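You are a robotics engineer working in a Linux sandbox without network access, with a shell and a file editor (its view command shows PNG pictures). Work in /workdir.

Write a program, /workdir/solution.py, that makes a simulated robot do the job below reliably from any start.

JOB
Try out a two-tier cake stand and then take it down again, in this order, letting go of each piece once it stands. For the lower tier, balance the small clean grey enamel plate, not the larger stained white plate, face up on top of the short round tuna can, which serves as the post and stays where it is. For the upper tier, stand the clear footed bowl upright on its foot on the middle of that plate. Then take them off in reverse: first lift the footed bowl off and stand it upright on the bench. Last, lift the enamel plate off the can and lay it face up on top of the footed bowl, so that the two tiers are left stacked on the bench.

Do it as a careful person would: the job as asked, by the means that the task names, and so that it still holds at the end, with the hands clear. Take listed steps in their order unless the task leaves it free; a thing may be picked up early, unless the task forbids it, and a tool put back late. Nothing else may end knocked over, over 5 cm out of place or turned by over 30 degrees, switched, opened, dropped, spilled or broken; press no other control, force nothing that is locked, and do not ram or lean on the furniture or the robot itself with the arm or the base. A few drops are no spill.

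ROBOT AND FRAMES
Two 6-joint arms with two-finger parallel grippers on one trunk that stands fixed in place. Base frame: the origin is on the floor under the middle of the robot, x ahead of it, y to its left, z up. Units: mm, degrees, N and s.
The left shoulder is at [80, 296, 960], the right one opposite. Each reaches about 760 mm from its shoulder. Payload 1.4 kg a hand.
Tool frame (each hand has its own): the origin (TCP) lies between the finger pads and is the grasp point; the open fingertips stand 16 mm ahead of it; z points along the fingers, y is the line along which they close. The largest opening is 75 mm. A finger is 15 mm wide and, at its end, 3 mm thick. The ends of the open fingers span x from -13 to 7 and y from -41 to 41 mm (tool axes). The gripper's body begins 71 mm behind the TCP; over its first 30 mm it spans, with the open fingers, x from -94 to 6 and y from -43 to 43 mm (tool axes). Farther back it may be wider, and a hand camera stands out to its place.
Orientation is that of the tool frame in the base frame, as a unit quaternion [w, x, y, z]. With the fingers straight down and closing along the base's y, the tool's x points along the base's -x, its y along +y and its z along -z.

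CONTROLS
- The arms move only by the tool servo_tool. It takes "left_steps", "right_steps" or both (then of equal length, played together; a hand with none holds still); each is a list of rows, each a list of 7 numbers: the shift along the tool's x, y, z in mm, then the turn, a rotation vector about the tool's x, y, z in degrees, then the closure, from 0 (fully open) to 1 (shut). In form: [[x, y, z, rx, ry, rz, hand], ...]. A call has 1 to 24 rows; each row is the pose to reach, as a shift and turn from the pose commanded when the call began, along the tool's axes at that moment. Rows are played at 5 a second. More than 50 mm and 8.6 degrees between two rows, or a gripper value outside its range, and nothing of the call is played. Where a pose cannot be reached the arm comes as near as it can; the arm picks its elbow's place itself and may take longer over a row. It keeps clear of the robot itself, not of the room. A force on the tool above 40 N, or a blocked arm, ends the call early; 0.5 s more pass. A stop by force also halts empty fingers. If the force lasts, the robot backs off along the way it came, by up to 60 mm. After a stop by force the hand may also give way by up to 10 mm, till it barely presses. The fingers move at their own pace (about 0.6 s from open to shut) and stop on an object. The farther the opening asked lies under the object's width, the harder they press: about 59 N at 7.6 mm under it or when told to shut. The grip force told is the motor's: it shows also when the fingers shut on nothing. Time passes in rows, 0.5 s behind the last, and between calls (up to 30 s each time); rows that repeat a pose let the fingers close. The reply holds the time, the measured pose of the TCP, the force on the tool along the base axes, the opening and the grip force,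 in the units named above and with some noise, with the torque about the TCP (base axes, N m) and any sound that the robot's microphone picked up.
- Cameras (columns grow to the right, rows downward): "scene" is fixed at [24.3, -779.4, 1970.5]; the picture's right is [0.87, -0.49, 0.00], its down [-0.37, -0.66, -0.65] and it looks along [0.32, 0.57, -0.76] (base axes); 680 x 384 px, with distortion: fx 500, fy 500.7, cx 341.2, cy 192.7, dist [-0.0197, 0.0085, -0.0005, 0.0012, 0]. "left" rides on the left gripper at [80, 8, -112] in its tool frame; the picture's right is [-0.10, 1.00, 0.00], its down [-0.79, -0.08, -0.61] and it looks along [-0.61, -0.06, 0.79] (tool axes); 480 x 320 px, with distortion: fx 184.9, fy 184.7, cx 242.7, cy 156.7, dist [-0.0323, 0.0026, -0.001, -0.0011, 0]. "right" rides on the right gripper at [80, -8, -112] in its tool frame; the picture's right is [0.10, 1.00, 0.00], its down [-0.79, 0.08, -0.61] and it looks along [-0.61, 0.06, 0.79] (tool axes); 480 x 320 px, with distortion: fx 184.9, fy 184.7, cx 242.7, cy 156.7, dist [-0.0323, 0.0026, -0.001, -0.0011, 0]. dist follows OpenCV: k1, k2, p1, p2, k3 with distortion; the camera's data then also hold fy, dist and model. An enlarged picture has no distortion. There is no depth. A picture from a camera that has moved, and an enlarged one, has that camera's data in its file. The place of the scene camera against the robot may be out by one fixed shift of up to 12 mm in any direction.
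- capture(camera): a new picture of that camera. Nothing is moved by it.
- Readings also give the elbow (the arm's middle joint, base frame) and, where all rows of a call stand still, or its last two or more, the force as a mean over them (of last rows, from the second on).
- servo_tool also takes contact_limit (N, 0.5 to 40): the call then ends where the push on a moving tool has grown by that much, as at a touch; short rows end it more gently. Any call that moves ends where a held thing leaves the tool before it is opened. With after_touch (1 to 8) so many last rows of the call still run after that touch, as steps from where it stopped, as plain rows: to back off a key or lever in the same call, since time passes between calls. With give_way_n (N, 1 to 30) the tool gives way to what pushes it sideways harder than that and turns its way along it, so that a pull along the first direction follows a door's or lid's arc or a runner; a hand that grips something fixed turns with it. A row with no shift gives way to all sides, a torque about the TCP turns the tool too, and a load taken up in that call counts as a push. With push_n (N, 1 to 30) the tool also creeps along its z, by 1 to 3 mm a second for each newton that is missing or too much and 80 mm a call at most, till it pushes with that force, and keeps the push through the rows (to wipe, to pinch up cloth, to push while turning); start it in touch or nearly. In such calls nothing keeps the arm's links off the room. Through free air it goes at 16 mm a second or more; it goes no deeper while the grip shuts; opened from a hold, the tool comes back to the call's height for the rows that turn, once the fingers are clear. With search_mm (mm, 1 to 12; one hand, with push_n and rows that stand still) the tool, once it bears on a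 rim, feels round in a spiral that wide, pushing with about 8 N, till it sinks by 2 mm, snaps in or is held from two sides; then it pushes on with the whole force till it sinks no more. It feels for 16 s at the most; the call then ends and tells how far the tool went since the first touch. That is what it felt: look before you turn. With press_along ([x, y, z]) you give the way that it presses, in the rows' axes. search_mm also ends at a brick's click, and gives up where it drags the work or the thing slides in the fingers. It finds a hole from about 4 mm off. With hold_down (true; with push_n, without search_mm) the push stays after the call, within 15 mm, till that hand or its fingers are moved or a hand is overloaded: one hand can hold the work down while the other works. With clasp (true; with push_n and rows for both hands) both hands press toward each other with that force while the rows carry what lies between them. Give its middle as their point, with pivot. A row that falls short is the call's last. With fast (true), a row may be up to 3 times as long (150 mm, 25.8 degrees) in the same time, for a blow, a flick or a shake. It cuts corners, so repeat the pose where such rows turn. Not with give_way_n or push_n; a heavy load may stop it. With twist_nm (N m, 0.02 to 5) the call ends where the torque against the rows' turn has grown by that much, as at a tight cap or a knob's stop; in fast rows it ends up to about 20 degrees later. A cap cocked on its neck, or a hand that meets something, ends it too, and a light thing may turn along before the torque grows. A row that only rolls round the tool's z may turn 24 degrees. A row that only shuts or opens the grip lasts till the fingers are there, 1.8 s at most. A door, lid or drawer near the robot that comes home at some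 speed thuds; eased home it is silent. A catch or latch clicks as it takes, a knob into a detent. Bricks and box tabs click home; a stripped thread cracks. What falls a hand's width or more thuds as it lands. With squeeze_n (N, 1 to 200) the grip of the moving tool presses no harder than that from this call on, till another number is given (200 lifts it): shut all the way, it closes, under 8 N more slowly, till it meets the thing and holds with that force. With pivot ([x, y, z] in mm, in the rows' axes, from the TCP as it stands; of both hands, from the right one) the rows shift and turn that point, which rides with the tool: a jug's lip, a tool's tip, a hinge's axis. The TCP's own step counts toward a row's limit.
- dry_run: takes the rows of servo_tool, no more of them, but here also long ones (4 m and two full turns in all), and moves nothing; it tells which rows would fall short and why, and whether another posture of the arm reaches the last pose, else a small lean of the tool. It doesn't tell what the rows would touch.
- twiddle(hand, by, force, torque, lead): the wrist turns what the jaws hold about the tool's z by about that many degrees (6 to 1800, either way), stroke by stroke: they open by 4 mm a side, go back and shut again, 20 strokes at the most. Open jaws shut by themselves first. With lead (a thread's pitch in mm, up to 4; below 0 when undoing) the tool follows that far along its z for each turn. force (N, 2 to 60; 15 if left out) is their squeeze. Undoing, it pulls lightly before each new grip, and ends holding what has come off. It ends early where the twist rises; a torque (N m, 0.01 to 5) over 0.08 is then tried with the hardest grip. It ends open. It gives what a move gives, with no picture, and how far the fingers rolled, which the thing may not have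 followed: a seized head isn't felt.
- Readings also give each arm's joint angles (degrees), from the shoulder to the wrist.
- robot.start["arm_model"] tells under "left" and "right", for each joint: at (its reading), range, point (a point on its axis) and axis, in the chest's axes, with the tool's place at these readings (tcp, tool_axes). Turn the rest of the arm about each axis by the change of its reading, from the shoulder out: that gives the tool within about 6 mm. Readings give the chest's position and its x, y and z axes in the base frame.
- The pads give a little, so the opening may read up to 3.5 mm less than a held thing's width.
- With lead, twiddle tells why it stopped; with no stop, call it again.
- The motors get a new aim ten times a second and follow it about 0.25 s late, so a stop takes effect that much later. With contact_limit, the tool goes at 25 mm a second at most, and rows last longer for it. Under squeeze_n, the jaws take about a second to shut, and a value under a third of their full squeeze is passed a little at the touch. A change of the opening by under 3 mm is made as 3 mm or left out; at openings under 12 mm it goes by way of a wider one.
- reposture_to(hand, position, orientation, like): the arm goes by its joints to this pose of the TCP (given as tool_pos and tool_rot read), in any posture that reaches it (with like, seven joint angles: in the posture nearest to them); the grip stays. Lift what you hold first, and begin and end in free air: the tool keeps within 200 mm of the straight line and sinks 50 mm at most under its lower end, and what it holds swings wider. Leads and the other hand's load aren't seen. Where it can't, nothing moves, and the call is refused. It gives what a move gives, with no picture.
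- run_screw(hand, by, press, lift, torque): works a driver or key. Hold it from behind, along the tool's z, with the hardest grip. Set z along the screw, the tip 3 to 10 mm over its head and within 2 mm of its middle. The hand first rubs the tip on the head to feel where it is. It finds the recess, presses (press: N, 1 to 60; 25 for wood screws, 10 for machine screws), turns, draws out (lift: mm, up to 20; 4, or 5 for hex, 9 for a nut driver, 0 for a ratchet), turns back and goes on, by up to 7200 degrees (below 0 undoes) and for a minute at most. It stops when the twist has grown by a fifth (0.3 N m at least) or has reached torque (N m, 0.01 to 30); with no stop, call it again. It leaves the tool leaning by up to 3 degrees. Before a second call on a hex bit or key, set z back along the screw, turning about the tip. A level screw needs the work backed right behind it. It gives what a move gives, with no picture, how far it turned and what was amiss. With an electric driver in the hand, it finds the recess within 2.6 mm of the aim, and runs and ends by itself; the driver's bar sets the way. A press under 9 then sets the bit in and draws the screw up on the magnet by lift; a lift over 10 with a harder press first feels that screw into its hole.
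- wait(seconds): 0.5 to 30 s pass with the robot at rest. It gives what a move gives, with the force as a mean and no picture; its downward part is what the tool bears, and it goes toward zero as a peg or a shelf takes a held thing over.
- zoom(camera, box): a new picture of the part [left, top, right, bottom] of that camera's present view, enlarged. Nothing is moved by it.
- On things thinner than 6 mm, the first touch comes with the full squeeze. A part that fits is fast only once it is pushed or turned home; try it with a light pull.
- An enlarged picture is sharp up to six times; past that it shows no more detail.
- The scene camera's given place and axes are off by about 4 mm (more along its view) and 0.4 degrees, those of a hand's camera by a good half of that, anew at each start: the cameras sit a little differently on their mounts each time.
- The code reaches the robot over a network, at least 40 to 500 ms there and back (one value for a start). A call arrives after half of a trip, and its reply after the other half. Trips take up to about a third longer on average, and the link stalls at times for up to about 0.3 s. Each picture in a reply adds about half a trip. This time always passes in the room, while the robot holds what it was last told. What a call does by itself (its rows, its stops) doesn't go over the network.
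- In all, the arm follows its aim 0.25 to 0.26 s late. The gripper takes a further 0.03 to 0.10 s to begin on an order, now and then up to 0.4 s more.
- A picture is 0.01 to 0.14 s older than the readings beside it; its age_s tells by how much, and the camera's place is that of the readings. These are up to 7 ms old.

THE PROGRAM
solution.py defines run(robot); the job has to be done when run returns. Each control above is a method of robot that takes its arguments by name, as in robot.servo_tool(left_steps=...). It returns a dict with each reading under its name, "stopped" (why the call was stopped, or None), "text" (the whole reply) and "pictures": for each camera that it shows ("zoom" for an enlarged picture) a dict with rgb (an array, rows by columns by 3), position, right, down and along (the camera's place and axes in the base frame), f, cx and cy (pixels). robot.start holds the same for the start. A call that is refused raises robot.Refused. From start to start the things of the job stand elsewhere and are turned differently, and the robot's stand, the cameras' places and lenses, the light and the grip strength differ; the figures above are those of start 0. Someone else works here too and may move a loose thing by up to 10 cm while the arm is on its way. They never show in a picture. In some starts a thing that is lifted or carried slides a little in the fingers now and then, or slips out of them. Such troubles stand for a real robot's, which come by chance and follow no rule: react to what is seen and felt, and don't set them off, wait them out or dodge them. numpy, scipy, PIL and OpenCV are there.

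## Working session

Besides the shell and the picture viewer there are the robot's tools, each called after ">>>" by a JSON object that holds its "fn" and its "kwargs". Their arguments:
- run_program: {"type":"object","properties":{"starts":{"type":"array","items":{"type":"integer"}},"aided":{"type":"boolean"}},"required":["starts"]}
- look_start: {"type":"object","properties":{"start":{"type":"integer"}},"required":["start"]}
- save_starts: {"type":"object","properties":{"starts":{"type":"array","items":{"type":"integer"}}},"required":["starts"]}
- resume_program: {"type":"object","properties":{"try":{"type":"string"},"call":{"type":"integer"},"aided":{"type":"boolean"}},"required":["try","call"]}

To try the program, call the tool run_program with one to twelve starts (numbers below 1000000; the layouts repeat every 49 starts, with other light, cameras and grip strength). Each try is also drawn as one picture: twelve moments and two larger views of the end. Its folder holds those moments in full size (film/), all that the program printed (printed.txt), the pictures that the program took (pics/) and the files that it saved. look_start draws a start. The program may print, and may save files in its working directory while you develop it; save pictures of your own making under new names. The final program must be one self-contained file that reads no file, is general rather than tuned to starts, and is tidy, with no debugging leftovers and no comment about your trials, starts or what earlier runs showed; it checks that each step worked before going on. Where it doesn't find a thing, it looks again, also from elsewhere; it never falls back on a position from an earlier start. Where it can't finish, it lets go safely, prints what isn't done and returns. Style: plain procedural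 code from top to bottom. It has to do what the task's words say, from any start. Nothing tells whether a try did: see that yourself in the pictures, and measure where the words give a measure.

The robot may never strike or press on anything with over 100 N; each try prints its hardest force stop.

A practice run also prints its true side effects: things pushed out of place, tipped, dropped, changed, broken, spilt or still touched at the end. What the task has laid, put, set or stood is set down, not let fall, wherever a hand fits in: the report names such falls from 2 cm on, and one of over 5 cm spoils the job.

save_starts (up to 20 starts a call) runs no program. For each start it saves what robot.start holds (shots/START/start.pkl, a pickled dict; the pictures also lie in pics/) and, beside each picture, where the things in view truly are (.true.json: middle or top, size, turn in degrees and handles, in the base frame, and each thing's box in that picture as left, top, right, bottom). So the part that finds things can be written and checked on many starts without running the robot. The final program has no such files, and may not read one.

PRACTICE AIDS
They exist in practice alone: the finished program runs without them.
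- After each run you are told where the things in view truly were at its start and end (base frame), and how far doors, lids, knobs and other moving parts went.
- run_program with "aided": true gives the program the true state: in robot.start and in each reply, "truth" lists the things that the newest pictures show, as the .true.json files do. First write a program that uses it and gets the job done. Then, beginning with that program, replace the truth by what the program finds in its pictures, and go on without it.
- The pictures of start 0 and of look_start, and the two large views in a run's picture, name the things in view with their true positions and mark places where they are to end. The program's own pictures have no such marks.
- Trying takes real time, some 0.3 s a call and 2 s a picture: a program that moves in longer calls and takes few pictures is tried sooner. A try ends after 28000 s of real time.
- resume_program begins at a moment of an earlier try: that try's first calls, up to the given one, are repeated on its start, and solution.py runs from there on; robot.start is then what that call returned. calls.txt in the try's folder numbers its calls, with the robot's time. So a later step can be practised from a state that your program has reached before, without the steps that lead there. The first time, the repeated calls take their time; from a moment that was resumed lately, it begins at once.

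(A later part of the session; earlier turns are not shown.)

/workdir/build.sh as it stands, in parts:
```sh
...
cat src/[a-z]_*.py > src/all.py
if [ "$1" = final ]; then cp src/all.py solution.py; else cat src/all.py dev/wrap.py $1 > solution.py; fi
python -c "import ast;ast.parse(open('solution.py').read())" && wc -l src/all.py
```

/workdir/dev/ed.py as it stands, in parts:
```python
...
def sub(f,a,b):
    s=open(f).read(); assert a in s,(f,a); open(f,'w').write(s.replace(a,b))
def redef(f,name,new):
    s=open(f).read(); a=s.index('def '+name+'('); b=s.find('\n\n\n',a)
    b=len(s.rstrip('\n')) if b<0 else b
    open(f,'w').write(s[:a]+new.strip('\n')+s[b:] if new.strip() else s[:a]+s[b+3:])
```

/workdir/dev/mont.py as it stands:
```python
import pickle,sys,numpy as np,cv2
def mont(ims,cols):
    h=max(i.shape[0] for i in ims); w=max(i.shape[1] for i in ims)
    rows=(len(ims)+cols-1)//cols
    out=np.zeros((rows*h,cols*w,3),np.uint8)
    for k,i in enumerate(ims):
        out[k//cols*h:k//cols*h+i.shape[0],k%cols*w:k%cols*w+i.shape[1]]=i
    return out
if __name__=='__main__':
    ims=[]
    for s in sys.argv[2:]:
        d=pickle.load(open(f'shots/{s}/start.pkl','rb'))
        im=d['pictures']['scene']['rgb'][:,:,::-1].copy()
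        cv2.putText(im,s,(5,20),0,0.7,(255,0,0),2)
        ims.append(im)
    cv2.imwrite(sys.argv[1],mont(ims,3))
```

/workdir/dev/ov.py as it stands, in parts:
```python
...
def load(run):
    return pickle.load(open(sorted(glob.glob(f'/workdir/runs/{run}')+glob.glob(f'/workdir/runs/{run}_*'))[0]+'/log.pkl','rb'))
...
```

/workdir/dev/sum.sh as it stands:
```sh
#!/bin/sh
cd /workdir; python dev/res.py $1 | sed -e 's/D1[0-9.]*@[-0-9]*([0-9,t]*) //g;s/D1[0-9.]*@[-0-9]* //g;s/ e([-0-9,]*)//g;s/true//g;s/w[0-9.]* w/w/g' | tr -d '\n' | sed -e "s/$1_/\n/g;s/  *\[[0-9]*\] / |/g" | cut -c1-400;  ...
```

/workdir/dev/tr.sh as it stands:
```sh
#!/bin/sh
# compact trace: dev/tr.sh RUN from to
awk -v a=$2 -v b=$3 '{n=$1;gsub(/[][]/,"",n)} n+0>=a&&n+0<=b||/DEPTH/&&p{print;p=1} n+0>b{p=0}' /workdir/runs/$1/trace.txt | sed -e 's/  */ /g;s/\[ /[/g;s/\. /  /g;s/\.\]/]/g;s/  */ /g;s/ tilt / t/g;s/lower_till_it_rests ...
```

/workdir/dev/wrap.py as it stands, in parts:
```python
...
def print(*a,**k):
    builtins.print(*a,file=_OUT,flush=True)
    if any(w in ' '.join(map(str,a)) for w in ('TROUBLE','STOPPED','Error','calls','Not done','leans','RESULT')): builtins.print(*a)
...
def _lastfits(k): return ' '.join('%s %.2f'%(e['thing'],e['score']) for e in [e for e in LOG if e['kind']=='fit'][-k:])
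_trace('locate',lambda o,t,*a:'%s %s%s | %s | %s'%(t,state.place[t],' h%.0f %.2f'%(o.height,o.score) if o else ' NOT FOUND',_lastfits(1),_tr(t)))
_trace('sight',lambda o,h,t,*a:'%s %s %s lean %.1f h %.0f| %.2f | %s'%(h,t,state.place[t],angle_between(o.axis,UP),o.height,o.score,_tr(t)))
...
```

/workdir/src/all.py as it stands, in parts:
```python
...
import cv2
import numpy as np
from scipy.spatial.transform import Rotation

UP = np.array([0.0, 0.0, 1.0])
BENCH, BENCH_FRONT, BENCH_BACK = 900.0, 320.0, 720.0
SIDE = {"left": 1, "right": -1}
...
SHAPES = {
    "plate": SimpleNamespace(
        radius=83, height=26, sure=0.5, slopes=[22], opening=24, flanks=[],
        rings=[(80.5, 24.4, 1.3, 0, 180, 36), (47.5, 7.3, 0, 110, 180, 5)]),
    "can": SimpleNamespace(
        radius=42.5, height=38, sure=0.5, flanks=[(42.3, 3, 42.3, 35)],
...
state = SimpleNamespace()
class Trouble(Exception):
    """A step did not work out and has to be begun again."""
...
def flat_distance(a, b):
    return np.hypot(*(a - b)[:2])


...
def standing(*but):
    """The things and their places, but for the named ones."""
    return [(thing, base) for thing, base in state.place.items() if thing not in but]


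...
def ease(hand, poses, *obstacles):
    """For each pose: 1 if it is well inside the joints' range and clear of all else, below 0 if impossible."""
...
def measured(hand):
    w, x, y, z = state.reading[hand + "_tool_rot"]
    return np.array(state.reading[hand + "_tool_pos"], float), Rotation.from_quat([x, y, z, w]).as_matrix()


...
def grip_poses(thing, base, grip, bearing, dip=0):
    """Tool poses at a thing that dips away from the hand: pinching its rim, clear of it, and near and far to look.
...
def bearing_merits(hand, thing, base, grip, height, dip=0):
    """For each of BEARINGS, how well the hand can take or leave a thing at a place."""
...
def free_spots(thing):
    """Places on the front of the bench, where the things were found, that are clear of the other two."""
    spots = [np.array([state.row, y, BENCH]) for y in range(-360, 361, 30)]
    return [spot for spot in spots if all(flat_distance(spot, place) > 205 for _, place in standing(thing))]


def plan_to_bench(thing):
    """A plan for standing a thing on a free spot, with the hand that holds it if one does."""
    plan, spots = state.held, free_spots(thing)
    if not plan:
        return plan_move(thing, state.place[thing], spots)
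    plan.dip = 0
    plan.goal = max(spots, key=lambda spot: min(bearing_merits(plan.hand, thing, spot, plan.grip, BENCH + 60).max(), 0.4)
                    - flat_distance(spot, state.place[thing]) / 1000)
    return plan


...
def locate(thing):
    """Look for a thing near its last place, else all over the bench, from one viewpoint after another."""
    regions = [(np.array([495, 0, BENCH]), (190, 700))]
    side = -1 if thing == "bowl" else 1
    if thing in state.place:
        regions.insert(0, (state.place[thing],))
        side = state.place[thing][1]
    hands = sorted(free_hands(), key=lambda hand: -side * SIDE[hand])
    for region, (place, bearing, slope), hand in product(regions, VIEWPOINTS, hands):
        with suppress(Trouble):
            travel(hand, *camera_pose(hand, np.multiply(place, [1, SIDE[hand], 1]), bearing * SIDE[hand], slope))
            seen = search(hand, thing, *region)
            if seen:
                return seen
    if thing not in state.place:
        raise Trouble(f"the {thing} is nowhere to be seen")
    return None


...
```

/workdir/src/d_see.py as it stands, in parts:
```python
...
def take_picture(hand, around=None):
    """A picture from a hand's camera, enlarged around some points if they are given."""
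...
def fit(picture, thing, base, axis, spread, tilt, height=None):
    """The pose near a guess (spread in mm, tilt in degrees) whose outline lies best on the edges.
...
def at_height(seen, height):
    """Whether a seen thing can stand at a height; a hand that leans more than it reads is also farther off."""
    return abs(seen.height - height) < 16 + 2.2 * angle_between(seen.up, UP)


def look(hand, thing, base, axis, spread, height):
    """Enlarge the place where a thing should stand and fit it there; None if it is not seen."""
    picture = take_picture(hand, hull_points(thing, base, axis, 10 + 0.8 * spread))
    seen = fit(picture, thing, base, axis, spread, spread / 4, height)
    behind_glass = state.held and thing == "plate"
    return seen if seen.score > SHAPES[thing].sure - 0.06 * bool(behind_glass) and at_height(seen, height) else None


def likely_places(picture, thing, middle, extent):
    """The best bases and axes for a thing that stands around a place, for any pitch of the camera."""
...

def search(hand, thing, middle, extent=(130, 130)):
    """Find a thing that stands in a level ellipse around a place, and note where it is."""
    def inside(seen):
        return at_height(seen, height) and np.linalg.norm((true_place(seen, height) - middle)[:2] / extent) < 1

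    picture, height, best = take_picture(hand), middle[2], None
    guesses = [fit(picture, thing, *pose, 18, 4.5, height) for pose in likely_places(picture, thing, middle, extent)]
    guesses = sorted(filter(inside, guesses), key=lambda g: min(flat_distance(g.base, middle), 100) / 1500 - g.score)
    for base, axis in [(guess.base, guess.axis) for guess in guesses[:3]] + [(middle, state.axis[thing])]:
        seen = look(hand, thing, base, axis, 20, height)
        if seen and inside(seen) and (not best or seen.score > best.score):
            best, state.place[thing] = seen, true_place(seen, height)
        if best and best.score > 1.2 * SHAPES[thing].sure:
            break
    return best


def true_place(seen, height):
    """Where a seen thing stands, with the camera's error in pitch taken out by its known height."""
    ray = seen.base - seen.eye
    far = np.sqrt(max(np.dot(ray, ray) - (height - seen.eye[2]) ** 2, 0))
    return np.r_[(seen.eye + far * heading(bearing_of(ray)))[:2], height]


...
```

>>> {"fn": "run_program", "kwargs": {"starts": [28,29,30,31,33,34,36,37,38], "aided": true}}

```text
start 28: the program ran to its end; ended at 494 s after 296 calls; force stops 0; side effects: none; picture: runs/041_start28/film.png
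truly, at the start (base frame, mm): enamel plate middle [513.0, 242.0, 913.0], turned -17.0 degrees; can of tuna middle [544.0, 35.0, 919.0], turned -49.0 degrees; footed trifle bowl middle [466.0, -215.0, 978.0], turned -43.0 degrees; tiled bench top [760.0, 70.0, 900.0], turned -90.0 degrees; towel drawer middle [586.0, 395.0, 746.0], slid to 0.0 (shut 0.0, open 380.0); cutlery drawer middle [586.0, -255.0, 746.0], slid to 0.1 (shut 0.0, open 380.0); mug middle [700.0, 370.0, 947.0], turned -120.0 degrees; cereal bowl middle [720.0, 150.0, 934.0], turned -90.0 degrees; mug middle [710.0, -230.0, 947.0], turned 110.0 degrees
truly, at the end (base frame, mm): enamel plate middle [503.0, -205.0, 1037.0], turned -27.0 degrees; can of tuna middle [544.0, 35.0, 919.0], turned -49.0 degrees; footed trifle bowl middle [504.0, -204.0, 978.0], turned -58.0 degrees; tiled bench top [760.0, 70.0, 900.0], turned -90.0 degrees
truly, parts that move: towel drawer slides from 0 (shut) to 380 (open) mm: 0 at the start, 0 to 0 on the way, 0 at the end; cutlery drawer slides from 0 (shut) to 380 (open) mm: 0.1 at the start, 0.1 to 0.1 on the way, 0.1 at the end; kitchen scale tare button slides from 0 (shut) to 2 (open) mm: -0 at the start, -0 to -0 on the way, -0 at the end; kettle lid turns from 0 (shut) to 82 (open) degrees: -0 at the start, -0 to -0 on the way, -0 at the end
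calls 296 time 494.0 cpu 115

start 29: the program ran to its end; ended at 445 s after 272 calls; force stops 0; side effects: none; picture: runs/041_start29/film.png
truly, at the start (base frame, mm): enamel plate middle [479.0, 257.0, 913.0], turned -49.0 degrees; can of tuna middle [518.0, 0.0, 919.0], turned -25.0 degrees; footed trifle bowl middle [501.0, -226.0, 978.0], turned -14.0 degrees; tiled bench top [760.0, 20.0, 900.0], turned -90.0 degrees; towel drawer middle [586.0, 345.0, 746.0], slid to 0.0 (shut 0.0, open 380.0); cutlery drawer middle [586.0, -305.0, 746.0], slid to 0.1 (shut 0.0, open 380.0); mug middle [700.0, 320.0, 947.0], turned -120.0 degrees; mug middle [710.0, -280.0, 947.0], turned 110.0 degrees
truly, at the end (base frame, mm): enamel plate middle [525.0, -207.0, 1037.0], turned -66.0 degrees; can of tuna middle [518.0, 0.0, 919.0], turned -25.0 degrees; footed trifle bowl middle [526.0, -207.0, 978.0], turned -27.0 degrees; tiled bench top [760.0, 20.0, 900.0], turned -90.0 degrees
truly, parts that move: towel drawer slides from 0 (shut) to 380 (open) mm: 0 at the start, 0 to 0 on the way, 0 at the end; cutlery drawer slides from 0 (shut) to 380 (open) mm: 0.1 at the start, 0.1 to 0.1 on the way, 0.1 at the end; toaster browning dial turns from 0 (shut) to 250 (open) degrees: 100 at the start, 100 to 100 on the way, 100 at the end; kitchen scale tare button slides from 0 (shut) to 2 (open) mm: -0 at the start, -0 to -0 on the way, -0 at the end; kettle lid turns from 0 (shut) to 82 (open) degrees: -0 at the start, -0 to -0 on the way, -0 at the end
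calls 272 time 444.6 cpu 111

start 30: the program ran to its end; ended at 493 s after 303 calls; force stops 0; side effects: none; picture: runs/041_start30/film.png
truly, at the start (base frame, mm): enamel plate middle [451.0, 256.0, 913.0], turned -157.0 degrees; can of tuna middle [486.0, -62.0, 919.0], turned 147.0 degrees; footed trifle bowl middle [432.0, -239.0, 978.0], turned 174.0 degrees; tiled bench top [710.0, 20.0, 900.0], turned -90.0 degrees; mug middle [650.0, 320.0, 947.0], turned -120.0 degrees; towel drawer middle [536.0, 345.0, 746.0], slid to 0.0 (shut 0.0, open 380.0); cereal bowl middle [670.0, 100.0, 934.0], turned -90.0 degrees
truly, at the end (base frame, mm): enamel plate middle [461.0, -274.0, 1036.0], turned 171.0 degrees; can of tuna middle [486.0, -62.0, 919.0], turned 147.0 degrees; footed trifle bowl middle [463.0, -273.0, 978.0], turned 173.0 degrees; tiled bench top [710.0, 20.0, 900.0], turned -90.0 degrees
truly, parts that move: towel drawer slides from 0 (shut) to 380 (open) mm: 0 at the start, 0 to 0 on the way, 0 at the end; toaster browning dial turns from 0 (shut) to 250 (open) degrees: 100 at the start, 100 to 100 on the way, 100 at the end; cutlery drawer slides from 0 (shut) to 380 (open) mm: 0.1 at the start, 0.1 to 0.1 on the way, 0.1 at the end; kitchen scale tare button slides from 0 (shut) to 2 (open) mm: -0 at the start, -0 to -0 on the way, -0 at the end; kettle lid turns from 0 (shut) to 82 (open) degrees: -0 at the start, -0 to -0 on the way, -0 at the end
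[80] TROUBLE in bowl_on_plate/sight : the plate is not where it was
calls 303 time 492.9 cpu 122

start 31: the program ran to its end; ended at 444 s after 262 calls; force stops 0; side effects: none; picture: runs/041_start31/film.png
truly, at the start (base frame, mm): enamel plate middle [469.0, 188.0, 913.0], turned 57.0 degrees; can of tuna middle [511.0, -32.0, 919.0], turned 36.0 degrees; footed trifle bowl middle [486.0, -279.0, 978.0], turned 84.0 degrees; tiled bench top [760.0, 20.0, 900.0], turned -90.0 degrees; towel drawer middle [586.0, 345.0, 746.0], slid to 0.0 (shut 0.0, open 380.0); cutlery drawer middle [586.0, -305.0, 746.0], slid to 0.1 (shut 0.0, open 380.0); mug middle [700.0, 320.0, 947.0], turned -120.0 degrees; mug middle [710.0, -280.0, 947.0], turned 110.0 degrees
truly, at the end (base frame, mm): enamel plate middle [487.0, -240.0, 1036.0], turned 44.0 degrees; can of tuna middle [511.0, -32.0, 919.0], turned 36.0 degrees; footed trifle bowl middle [488.0, -241.0, 978.0], turned 72.0 degrees; tiled bench top [760.0, 20.0, 900.0], turned -90.0 degrees
truly, parts that move: towel drawer slides from 0 (shut) to 380 (open) mm: 0 at the start, 0 to 0 on the way, 0 at the end; cutlery drawer slides from 0 (shut) to 380 (open) mm: 0.1 at the start, 0.1 to 0.1 on the way, 0.1 at the end; kitchen scale tare button slides from 0 (shut) to 2 (open) mm: -0 at the start, -0 to -0 on the way, -0 at the end; kettle lid turns from 0 (shut) to 82 (open) degrees: -0 at the start, -0 to -0 on the way, -0 at the end
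calls 262 time 444.0 cpu 112

start 33: the program ran to its end; ended at 581 s after 316 calls; force stops 0; side effects: none; picture: runs/041_start33/film.png
truly, at the start (base frame, mm): enamel plate middle [458.0, 190.0, 913.0], turned 145.0 degrees; can of tuna middle [539.0, 4.0, 919.0], turned -111.0 degrees; footed trifle bowl middle [487.0, -339.0, 978.0], turned -7.0 degrees; tiled bench top [760.0, 20.0, 900.0], turned -90.0 degrees; towel drawer middle [586.0, 345.0, 746.0], slid to 0.0 (shut 0.0, open 380.0); cutlery drawer middle [586.0, -305.0, 746.0], slid to 0.1 (shut 0.0, open 380.0); mug middle [700.0, 320.0, 947.0], turned -120.0 degrees; mug middle [710.0, -280.0, 947.0], turned 110.0 degrees
truly, at the end (base frame, mm): enamel plate middle [508.0, -206.0, 1037.0], turned 113.0 degrees; can of tuna middle [539.0, 4.0, 919.0], turned -111.0 degrees; footed trifle bowl middle [509.0, -207.0, 978.0], turned -28.0 degrees; tiled bench top [760.0, 20.0, 900.0], turned -90.0 degrees
truly, parts that move: towel drawer slides from 0 (shut) to 380 (open) mm: 0 at the start, 0 to 0 on the way, 0 at the end; cutlery drawer slides from 0 (shut) to 380 (open) mm: 0.1 at the start, 0.1 to 0.1 on the way, 0.1 at the end; kettle lid turns from 0 (shut) to 82 (open) degrees: -0 at the start, -0 to -0 on the way, -0 at the end; kitchen scale tare button slides from 0 (shut) to 2 (open) mm: -0 at the start, -0 to -0 on the way, -0 at the end
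calls 316 time 580.6 cpu 116

start 34: the program ran to its end; ended at 572 s after 337 calls; force stops 0; side effects: none; picture: runs/041_start34/film.png
truly, at the start (base frame, mm): enamel plate middle [493.0, 70.0, 913.0], turned -85.0 degrees; can of tuna middle [509.0, -85.0, 919.0], turned -77.0 degrees; footed trifle bowl middle [498.0, -355.0, 978.0], turned -28.0 degrees; tiled bench top [760.0, -30.0, 900.0], turned -90.0 degrees; towel drawer middle [586.0, 295.0, 746.0], slid to 0.0 (shut 0.0, open 380.0); cutlery drawer middle [586.0, -355.0, 746.0], slid to 0.1 (shut 0.0, open 380.0); mug middle [700.0, 270.0, 947.0], turned -120.0 degrees; mug middle [710.0, -330.0, 947.0], turned 110.0 degrees
truly, at the end (base frame, mm): enamel plate middle [508.0, -301.0, 1036.0], turned -111.0 degrees; can of tuna middle [509.0, -85.0, 919.0], turned -77.0 degrees; footed trifle bowl middle [510.0, -301.0, 978.0], turned -21.0 degrees; tiled bench top [760.0, -30.0, 900.0], turned -90.0 degrees
truly, parts that move: towel drawer slides from 0 (shut) to 380 (open) mm: 0 at the start, 0 to 0 on the way, 0 at the end; cutlery drawer slides from 0 (shut) to 380 (open) mm: 0.1 at the start, 0.1 to 0.1 on the way, 0.1 at the end; kitchen scale tare button slides from 0 (shut) to 2 (open) mm: -0 at the start, -0 to -0 on the way, -0 at the end; kettle lid turns from 0 (shut) to 82 (open) degrees: -0 at the start, -0 to -0 on the way, -0 at the end
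[76] TROUBLE in bowl_on_plate/take/sight : the bowl is not where it was
calls 337 time 571.9 cpu 134

start 36: the program ran to its end; ended at 466 s after 292 calls; force stops 0; side effects: none; picture: runs/041_start36/film.png
truly, at the start (base frame, mm): enamel plate middle [519.0, 311.0, 913.0], turned 148.0 degrees; can of tuna middle [479.0, 101.0, 919.0], turned -157.0 degrees; footed trifle bowl middle [549.0, -110.0, 978.0], turned -79.0 degrees; cutlery drawer middle [636.0, -155.0, 746.0], slid to 0.1 (shut 0.0, open 380.0); towel drawer middle [636.0, 495.0, 746.0], slid to 0.0 (shut 0.0, open 380.0)
truly, at the end (base frame, mm): enamel plate middle [499.0, 332.0, 1037.0], turned 153.0 degrees; can of tuna middle [479.0, 101.0, 919.0], turned -157.0 degrees; footed trifle bowl middle [501.0, 332.0, 978.0], turned -54.0 degrees
truly, parts that move: cutlery drawer slides from 0 (shut) to 380 (open) mm: 0.1 at the start, 0.1 to 0.1 on the way, 0.1 at the end; towel drawer slides from 0 (shut) to 380 (open) mm: 0 at the start, 0 to 0 on the way, 0 at the end; toaster browning dial turns from 0 (shut) to 250 (open) degrees: 100 at the start, 100 to 100 on the way, 100 at the end
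calls 292 time 466.2 cpu 114

start 37: the program ran to its end; ended at 439 s after 276 calls; force stops 0; side effects: none; picture: runs/041_start37/film.png
truly, at the start (base frame, mm): enamel plate middle [477.0, 137.0, 913.0], turned 127.0 degrees; can of tuna middle [435.0, -80.0, 919.0], turned 92.0 degrees; footed trifle bowl middle [486.0, -275.0, 978.0], turned -72.0 degrees; tiled bench top [760.0, 20.0, 900.0], turned -90.0 degrees; towel drawer middle [586.0, 345.0, 746.0], slid to 0.0 (shut 0.0, open 380.0); cutlery drawer middle [586.0, -305.0, 746.0], slid to 0.1 (shut 0.0, open 380.0); mug middle [700.0, 320.0, 947.0], turned -120.0 degrees; mug middle [710.0, -280.0, 947.0], turned 110.0 degrees
truly, at the end (base frame, mm): enamel plate middle [494.0, -269.0, 1037.0], turned 95.0 degrees; can of tuna middle [435.0, -80.0, 919.0], turned 92.0 degrees; footed trifle bowl middle [495.0, -268.0, 978.0], turned -73.0 degrees; tiled bench top [760.0, 20.0, 900.0], turned -90.0 degrees
truly, parts that move: towel drawer slides from 0 (shut) to 380 (open) mm: 0 at the start, 0 to 0 on the way, 0 at the end; cutlery drawer slides from 0 (shut) to 380 (open) mm: 0.1 at the start, 0.1 to 0.1 on the way, 0.1 at the end
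calls 276 time 438.7 cpu 116

start 38: the program ran to its end; ended at 444 s after 282 calls; force stops 0; side effects: none; picture: runs/041_start38/film.png
truly, at the start (base frame, mm): enamel plate middle [441.0, 167.0, 913.0], turned 92.0 degrees; can of tuna middle [533.0, -103.0, 919.0], turned -119.0 degrees; footed trifle bowl middle [493.0, -292.0, 978.0], turned 67.0 degrees; tiled bench top [760.0, 20.0, 900.0], turned -90.0 degrees; towel drawer middle [586.0, 345.0, 746.0], slid to 0.0 (shut 0.0, open 380.0); cutlery drawer middle [586.0, -305.0, 746.0], slid to 0.1 (shut 0.0, open 380.0); mug middle [700.0, 320.0, 947.0], turned -120.0 degrees; mug middle [710.0, -280.0, 947.0], turned 110.0 degrees
truly, at the end (base frame, mm): enamel plate middle [506.0, -298.0, 1037.0], turned 92.0 degrees; can of tuna middle [533.0, -103.0, 919.0], turned -119.0 degrees; footed trifle bowl middle [507.0, -297.0, 978.0], turned 55.0 degrees; tiled bench top [760.0, 20.0, 900.0], turned -90.0 degrees
truly, parts that move: towel drawer slides from 0 (shut) to 380 (open) mm: 0 at the start, 0 to 0 on the way, 0 at the end; cutlery drawer slides from 0 (shut) to 380 (open) mm: 0.1 at the start, 0.1 to 0.1 on the way, 0.1 at the end; kitchen scale tare button slides from 0 (shut) to 2 (open) mm: -0 at the start, -0 to -0 on the way, -0 at the end; kettle lid turns from 0 (shut) to 82 (open) degrees: -0 at the start, -0 to -0 on the way, -0 at the end
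calls 282 time 443.8 cpu 115
```

```bash
cd /workdir; dev/sum.sh 041; dev/tr.sh 041_start30 55 100 | cut -c1-125; python dev/ov.py c3 s0.85 041_start30 76 77 78 79 80
```

```text
start28 |plate l-1/22 w3.7 (3,-1,38)t0 |bowl r-1/22 w7.1 (1,0,15)t0 (-0,0,15)t0 |bowl r-1/22 w7.5 bench t5 |plate r-1/22 w3.7 (-2,-1,125)t4
start29 |plate l-1/22 w4.2 (3,4,38)t0 |bowl r-1/30 w6.6 (1,-0,15)t1 (1,0,15)t1 |bowl r-1/30 w6.0 bench t10 |plate r-1/22 w3.4 (-2,0,125)t4
start30 |plate l-1/22 w3.5 (1,1,38)t0 |bowl r-1/40 w6.0 ![80]sight w6.0 (1,1,15)t1 (1,0,15)t1 |bowl r-1/40 w6.5 bench t1 |plate r-1/22 w4.0 (-3,-1,124)t4
start31 |plate l-1/22 w4.1 (1,-0,38)t0 |bowl r-1/30 w7.2 (0,0,15)t3 (1,3,15)t3 |bowl r-1/30 w6.2 bench t3 |plate r-1/22 w4.1 (-2,2,124)t5
start33 |plate r1/22 w4.1 (2,-4,38)t0 |bowl r-1/22 w4.1 (-2,-1,15)t3 (-2,-1,15)t3 |bowl r-1/22 w7.3 bench t5 |plate r-1/22 w3.8 (-2,2,125)t4
start34 |plate l1/22 w3.4 (4,-0,38)t0 |bowl r-1/40 ![76]sight |bowl r-1/40 w5.3 (0,2,15)t1 (1,1,15)t1 |bowl r-1/40 w4.3 bench t0 |plate r1/22 w3.7 (-3,-0,124)t5
start36 |plate l-1/22 w3.6 (2,2,38)t0 |bowl r-1/22 w7.7 (1,2,15)t4 (2,3,15)t4 |bowl l1/40 w6.7 bench t4 |plate l1/22 w3.8 (-3,-0,125)t4
start37 |plate l-1/22 w3.8 (2,3,38)t0 |bowl r-1/50 w3.8 (0,0,15)t1 (2,2,15)t1 |bowl r-1/50 w3.8 bench t1 |plate r-1/22 w3.8 (-2,-1,125)t4
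start38 |plate l-1/22 w3.9 (2,4,38)t0 |bowl r-1/30 w4.5 (-0,-0,15)t2 (1,2,15)t2 |bowl r-1/30 w5.2 bench t3 |plate r-1/22 w4.2 (-2,-1,125)t4

[55] locate bowl [437.9 -247.4 900 ] h898 0.54 b.54 | bowl c[432 -239 978] t0 z900.0
[57] locate plate [491.6 -54.8 938 ] h932 0.73 p.73 | plate c[487 -61 951] t0 z938.0
[57] plan_move bowl right side -1 slope 40 bearing 0.0 merit 1.29
[61] sight right bowl [433.1 -220.8 900 ] lean 3.3 h 896| 0.59 | bowl c[432 -239 978] t0 z900.0
[64] look_again 0.56 lean 3.3 h 896
[69] take w 6.0
[72] carry w 6.0 bearing 0
[75] plan_watch left bearing -30 slope 29 dist 300
[80] TROUBLE in bowl_on_plate/sight : the plate is not where it was
[86] locate plate [477.7 -66 938 ] h942 0.81 p.81 | plate c[487 -61 951] t0 z938.0
[87] take w 6.0
[91] carry w 6.0 bearing 10
[92] plan_watch left bearing -15 slope 29 dist 300
[98] sight left plate [478.3 -65.6 938 ] lean 2.0 h 945| 0.59 | plate c[487 -61 951] t0 z938.0
[99] watch [-17.3 -3.1 76.9] t1.8 b.62 p.57 | TRUE [-17 -3 77] t2 err [-0 -0 0]
```

View /workdir/view/z.png

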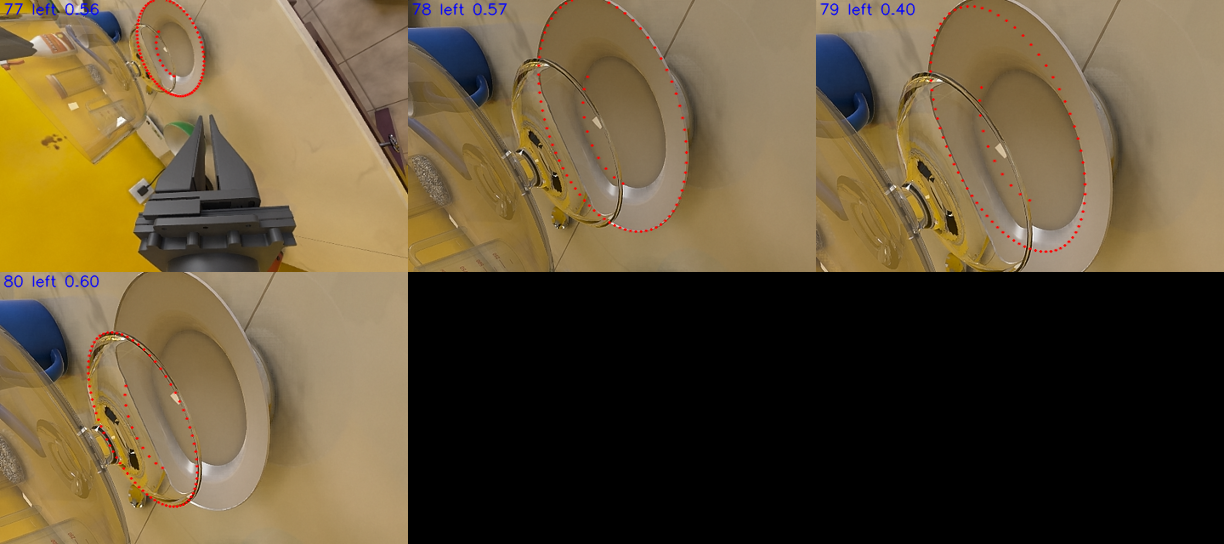

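```bash
cd /workdir && cat > dev/low.py <<'E'
import sys,glob,re
sys.path.insert(0,'/workdir/dev')
from ov import *
for d in [d for p in sys.argv[1:] for d in sorted(glob.glob(f'/workdir/runs/{p}*'))]:
    T=open(d+'/trace.txt').read().split('\n');L=None
    for i,l in enumerate(T):
        if 'lower_till' in l and 'bowl c' in l:
            n=int(l.split(']')[0][1:]);L=L or pickle.load(open(d+'/log.pkl','rb'));C=[e for e in L if e['kind']=='call']
            pm=[x for x in T[:i] if 'plan_move' in x][-1].split();h=pm[3];z=[]
            t0=re.search(r'\] t(\d+)',[x for x in T[:i] if 'carry w' in x][-1])[1]
            for k,e in enumerate(C):
                if n-13<=e['n']<n and e['name']=='servo_tool':
                    state.reading=e['r'];p=measured(h)[0];z.append((p[2],p[2]-C[k+1]['cmd'][h][0][2]))
            z=np.array(z)
            print(d[-7:].strip('_'),pm[7],'t%s>%s'%(t0,l.split('] ')[-1].split()[0]),' '.join('%.0f/%.0f'%(a-z[-1,0],b) for a,b in z))
E
python dev/low.py 040 041 038_start12 039_start14
```

```text
start18 40 t6>t4 27/-11 23/-11 20/-10 16/-10 14/-8 9/-9 5/-9 3/-7 2/-4 1/-0 1/3 -0/6 0/2
start19 30 t5>t1 15/-20 11/-20 8/-20 7/-16 6/-13 6/-10 5/-7 4/-4 2/-1 2/2 1/5 0/9 0/2
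start21 30 t2>t3 22/-14 19/-14 14/-14 11/-14 6/-14 4/-13 1/-12 -1/-9 -1/-6 -1/-1 -0/3 -0/7 0/2
start22 30 t2>t3 20/-15 17/-13 13/-13 9/-13 6/-12 2/-12 1/-9 -1/-7 -1/-3 -0/1 -0/6 -0/10 0/2
start24 40 t3>t4 25/-12 21/-11 17/-12 13/-12 8/-12 5/-12 1/-11 0/-9 0/-5 0/-1 0/3 -0/7 0/2
start25 30 t1>t4 20/-14 16/-14 12/-15 8/-14 5/-13 1/-13 1/-10 1/-5 1/-1 1/3 0/6 -0/9 0/2
start27 30 t2>t5 25/-13 21/-13 19/-11 16/-10 12/-10 6/-11 3/-11 0/-10 -1/-7 -1/-3 -0/2 -0/6 0/2
start6 40 t2>t1 25/-11 21/-11 17/-10 13/-11 8/-12 4/-11 2/-10 1/-7 0/-3 0/0 -0/4 -0/8 0/2
start28 22 t3>t5 24/-10 21/-9 18/-8 15/-7 11/-7 8/-6 3/-6 -1/-6 -2/-3 -1/1 -0/6 -0/10 0/2
start29 30 t6>t10 23/-14 18/-15 15/-14 11/-13 7/-13 4/-12 -0/-12 -1/-9 -0/-5 -0/-0 0/4 -0/7 0/2
start30 40 t5>t1 25/-10 21/-11 17/-10 14/-9 11/-9 6/-9 4/-8 3/-4 2/-1 2/2 0/5 -0/8 0/2
start31 30 t4>t3 23/-14 19/-14 17/-12 12/-13 10/-11 5/-12 3/-10 2/-7 -0/-5 -0/-1 -0/3 -0/7 0/2
start33 22 t3>t5 21/-14 18/-13 14/-13 11/-12 10/-9 5/-10 2/-9 -1/-8 -0/-3 -0/1 -0/5 -0/9 0/2
start34 40 t3>t0 26/-12 22/-12 18/-12 13/-12 9/-12 6/-12 3/-10 3/-7 2/-3 2/0 1/3 -0/6 0/2
start36 40 t3>t4 21/-13 17/-13 12/-14 10/-12 5/-13 1/-13 -1/-11 -1/-7 -0/-2 -0/2 -1/5 -1/9 0/3
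start37 50 t2>t1 25/-10 21/-10 17/-10 12/-11 8/-11 5/-10 3/-8 2/-5 1/-2 0/1 0/5 0/9 0/2
start38 30 t4>t3 22/-12 18/-12 15/-11 9/-12 6/-12 2/-12 -0/-10 -1/-6 -1/-2 -1/2 -0/6 -0/10 0/2
start12 22 t8>t8 24/-12 23/-9 20/-8 17/-7 12/-8 9/-7 5/-7 1/-7 -1/-5 -1/-1 -1/3 -0/8 0/2
start14 30 t4>t7 21/-15 17/-15 14/-14 9/-15 6/-14 2/-14 -1/-13 -1/-9 -0/-5 0/-0 0/4 -0/8 0/2
```

```bash
cd /workdir && cat > dev/moves.py <<'E'
import sys,glob,re
sys.path.insert(0,'/workdir/dev')
from ov import *
for d in [d for p in sys.argv[1:] for d in sorted(glob.glob(f'/workdir/runs/{p}*'))]:
    L=pickle.load(open(d+'/log.pkl','rb'));last={};C={e['n']:e['r'] for e in L if e['kind']=='call'}
    for e in L:
        if e['kind']!='pic': continue
        for k,t in e['truth'].items():
            c=np.array(t['centre'])
            if k in last:
                n0,c0,st=last[k]
                if flat_distance(c,c0)>22 and abs(c[2]-c0[2])<3 and c[2] in (913,919,978,951,1031):
                    near=min(np.linalg.norm(np.array(C[n][h+'_tool_pos'])-c0) for n in range(n0,e['n']+1) for h in SIDE if h+'_tool_pos' in C[n])
                    shut=any(C[n].get(h+'_grip_force',0)>10 for n in range(n0,e['n']+1) for h in SIDE)
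                    print(d[-11:],k,n0,e['n'],c0,(c-c0)[:2],'nearest %.0f'%near,'shut' if shut else '','/'.join(st[:2]),'>','/'.join(e['stage'][:3]))
            last[k]=(e['n'],c,e['stage'])
E
python dev/moves.py 032 033 034 035 038 039 040 041 | grep -v "bowl.*shut.*take >" | cut -c1-170
```

```text
/033_start9 bowl 181 185 [ 490. -176.  978.] [ 55. -10.] nearest 226  survey/locate > plate_on_bowl/take/sight
034_start35 bowl 197 200 [538.   2. 978.] [ -2. -56.] nearest 141  bowl_on_plate/take > bowl_on_plate/take/look_again
034_start46 bowl 121 125 [ 528. -247.  978.] [-63. -33.] nearest 193  survey/locate > bowl_on_plate/take/sight
035_start32 bowl 75 78 [ 443. -340.  978.] [ 31. -79.] nearest 194  survey/locate > bowl_on_plate/take/sightTraceback (most recent call last):
  File "/workdir/dev/moves.py", line 13, in <module>
    near=min(np.linalg.norm(np.array(C[n][h+'_tool_pos'])-c0) for n in range(n0,e['n']+1) for h in SIDE if h+'_tool_pos' in C[n])
ValueError: min() iterable argument is empty
```

```bash
cd /workdir && sed -i "s/near=min(np.linalg.norm(np.array(C\[n\]\[h+'_tool_pos'\])-c0) for n in range(n0,e\['n'\]+1) for h in SIDE if h+'_tool_pos' in C\[n\])/near=min([np.linalg.norm(np.array(C[n][h+'_tool_pos'])-c0) for n in range(n0,e['n']+1) for h in SIDE if h+'_tool_pos' in C[n]]+[999])/" dev/moves.py; python dev/moves.py 030 031 032 033 034 035 038 039 040 041 | grep -v "bowl.*shut.*take >" | cut -c1-170
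```

```text
/030_start1 bowl 54 57 [ 510. -250.  978.] [-51. -66.] nearest 163  stack/bring_over > stack/bring_over/take
/031_start1 bowl 160 164 [ 537. -276.  978.] [-42.  76.] nearest 226  locate > nest/bring_over/take
/031_start2 bowl 65 69 [ 557. -203.  978.] [66. 15.] nearest 193  locate > stack/bring_over/take
/031_start2 bowl 85 95 [ 623. -188.  978.] [-30. -23.] nearest 98 shut stack/bring_over > locate
/033_start9 bowl 181 185 [ 490. -176.  978.] [ 55. -10.] nearest 226  survey/locate > plate_on_bowl/take/sight
034_start35 bowl 197 200 [538.   2. 978.] [ -2. -56.] nearest 141  bowl_on_plate/take > bowl_on_plate/take/look_again
034_start46 bowl 121 125 [ 528. -247.  978.] [-63. -33.] nearest 193  survey/locate > bowl_on_plate/take/sight
035_start32 bowl 75 78 [ 443. -340.  978.] [ 31. -79.] nearest 194  survey/locate > bowl_on_plate/take/sight
041_start29 bowl 34 35 [ 501. -226.  978.] [-19. -48.] nearest 999  plate_on_can/sight > plate_on_can/sight
041_start34 bowl 72 75 [ 498. -355.  978.] [21. 96.] nearest 196  survey/locate > bowl_on_plate/take/sight
```

```bash
cd /workdir && python - <<'E'
exec(open('dev/ed.py').read())
A,B,C,D,E_,F=['src/'+f for f in('a_head.py','b_kin.py','c_move.py','d_see.py','e_plan.py','f_job.py')]
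redef(D,'search','''
def search(hand, thing, middle, extent=(130, 130)):
    """Find a thing that stands in a level ellipse around a place, rather near its middle, and note where it is."""
    def merit(seen):
        off = np.linalg.norm((true_place(seen, height) - middle)[:2] / extent) if seen else 1
        return seen.score - 0.15 * off ** 2 if off < 1 and at_height(seen, height) else 0

    picture, height, best = take_picture(hand), middle[2], None
    guesses = [fit(picture, thing, *pose, 18, 4.5, height) for pose in likely_places(picture, thing, middle, extent)]
    guesses = [(guess.base, guess.axis) for guess in sorted(filter(merit, guesses), key=merit, reverse=True)]
    for base, axis in guesses[:3] + [(middle, state.axis[thing])]:
        best = max(best, look(hand, thing, base, axis, 20, height), key=merit)
        if merit(best) > 1.2 * SHAPES[thing].sure:
            break
    if best:
        state.place[thing] = true_place(best, height)
    return best
''')
sub(E_,'''    return [spot for spot in spots if all(flat_distance(spot, place) > 205 for _, place in standing(thing))]
''','''    for other, place in standing(thing):
        spots = [spot for spot in spots if flat_distance(spot, place) > SHAPES[thing].radius + SHAPES[other].radius + 33]
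    if not spots:
        raise Trouble(f"there is no room on the bench for the {thing}")
    return spots
''')
sub(F,'''    if thing not in state.place:
        raise Trouble(f"the {thing} is nowhere to be seen")
    return None
''','''    raise Trouble(f"the {thing} is nowhere to be seen")
''')
sub('dev/wrap.py',"' h%.0f %.2f'%(o.height,o.score) if o else ' NOT FOUND'","' h%.0f %.2f'%(o.height,o.score)")
E
./build.sh; awk 'length>120{print FILENAME": "FNR": "length": "$0}' src/[a-f]_*.py; python -m pyflakes src/all.py 2>/dev/null; for f in $(grep -o "^def [a-z_]*" src/all.py | cut -c5-); do n=$(grep -c "\b$f\b" src/all.py); [ $n -lt 2 ] && echo unused $f; done
```

```text
1174 src/all.py
src/d_see.py: 147: 122:     windows = np.lib.stride_tricks.sliding_window_view(edges, (2 * pad + 1, 2 * pad + 1), (1, 2))[..., ::stride, ::stride]
src/e_plan.py: 60: 122:         worst = ease(hand, [grip_poses(thing, base, grip, bearing)[0] for base, bearing in way], [], (), BENCH - 50).min()
src/e_plan.py: 72: 121:         spots = [spot for spot in spots if flat_distance(spot, place) > SHAPES[thing].radius + SHAPES[other].radius + 33]
src/e_plan.py: 84: 121:     plan.goal = max(spots, key=lambda spot: min(bearing_merits(plan.hand, thing, spot, plan.grip, BENCH + 60).max(), 0.4)
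unused run
```

```bash
cd /workdir && python - <<'E'
exec(open('dev/ed.py').read())
A,B,C,D,E_,F=['src/'+f for f in('a_head.py','b_kin.py','c_move.py','d_see.py','e_plan.py','f_job.py')]
sub(D,"    windows = np.lib.stride_tricks.sliding_window_view(edges,","    windows = sliding_window_view(edges,")
sub(A,"import numpy as np\n","import numpy as np\nfrom numpy.lib.stride_tricks import sliding_window_view\n")
sub(E_,'''        worst = ease(hand, [grip_poses(thing, base, grip, bearing)[0] for base, bearing in way], [], (), BENCH - 50).min()
''','''        poses = [grip_poses(thing, base, grip, bearing)[0] for base, bearing in way]
        worst = ease(hand, poses, [], (), BENCH - 50).min()
''')
sub(E_,'''        spots = [spot for spot in spots if flat_distance(spot, place) > SHAPES[thing].radius + SHAPES[other].radius + 33]
''','''        apart = SHAPES[thing].radius + SHAPES[other].radius + 33
        spots = [spot for spot in spots if flat_distance(spot, place) > apart]
''')
sub(E_,'''    plan.dip = 0
    plan.goal = max(spots, key=lambda spot: min(bearing_merits(plan.hand, thing, spot, plan.grip, BENCH + 60).max(), 0.4)
                    - flat_distance(spot, state.place[thing]) / 1000)
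''','''    merits = [min(bearing_merits(plan.hand, thing, spot, plan.grip, BENCH + 60).max(), 0.4)
              - flat_distance(spot, state.place[thing]) / 1000 for spot in spots]
    plan.goal, plan.dip = spots[np.argmax(merits)], 0
''')
E
./build.sh; awk 'length>120' src/all.py
```

```text
1177 src/all.py
```

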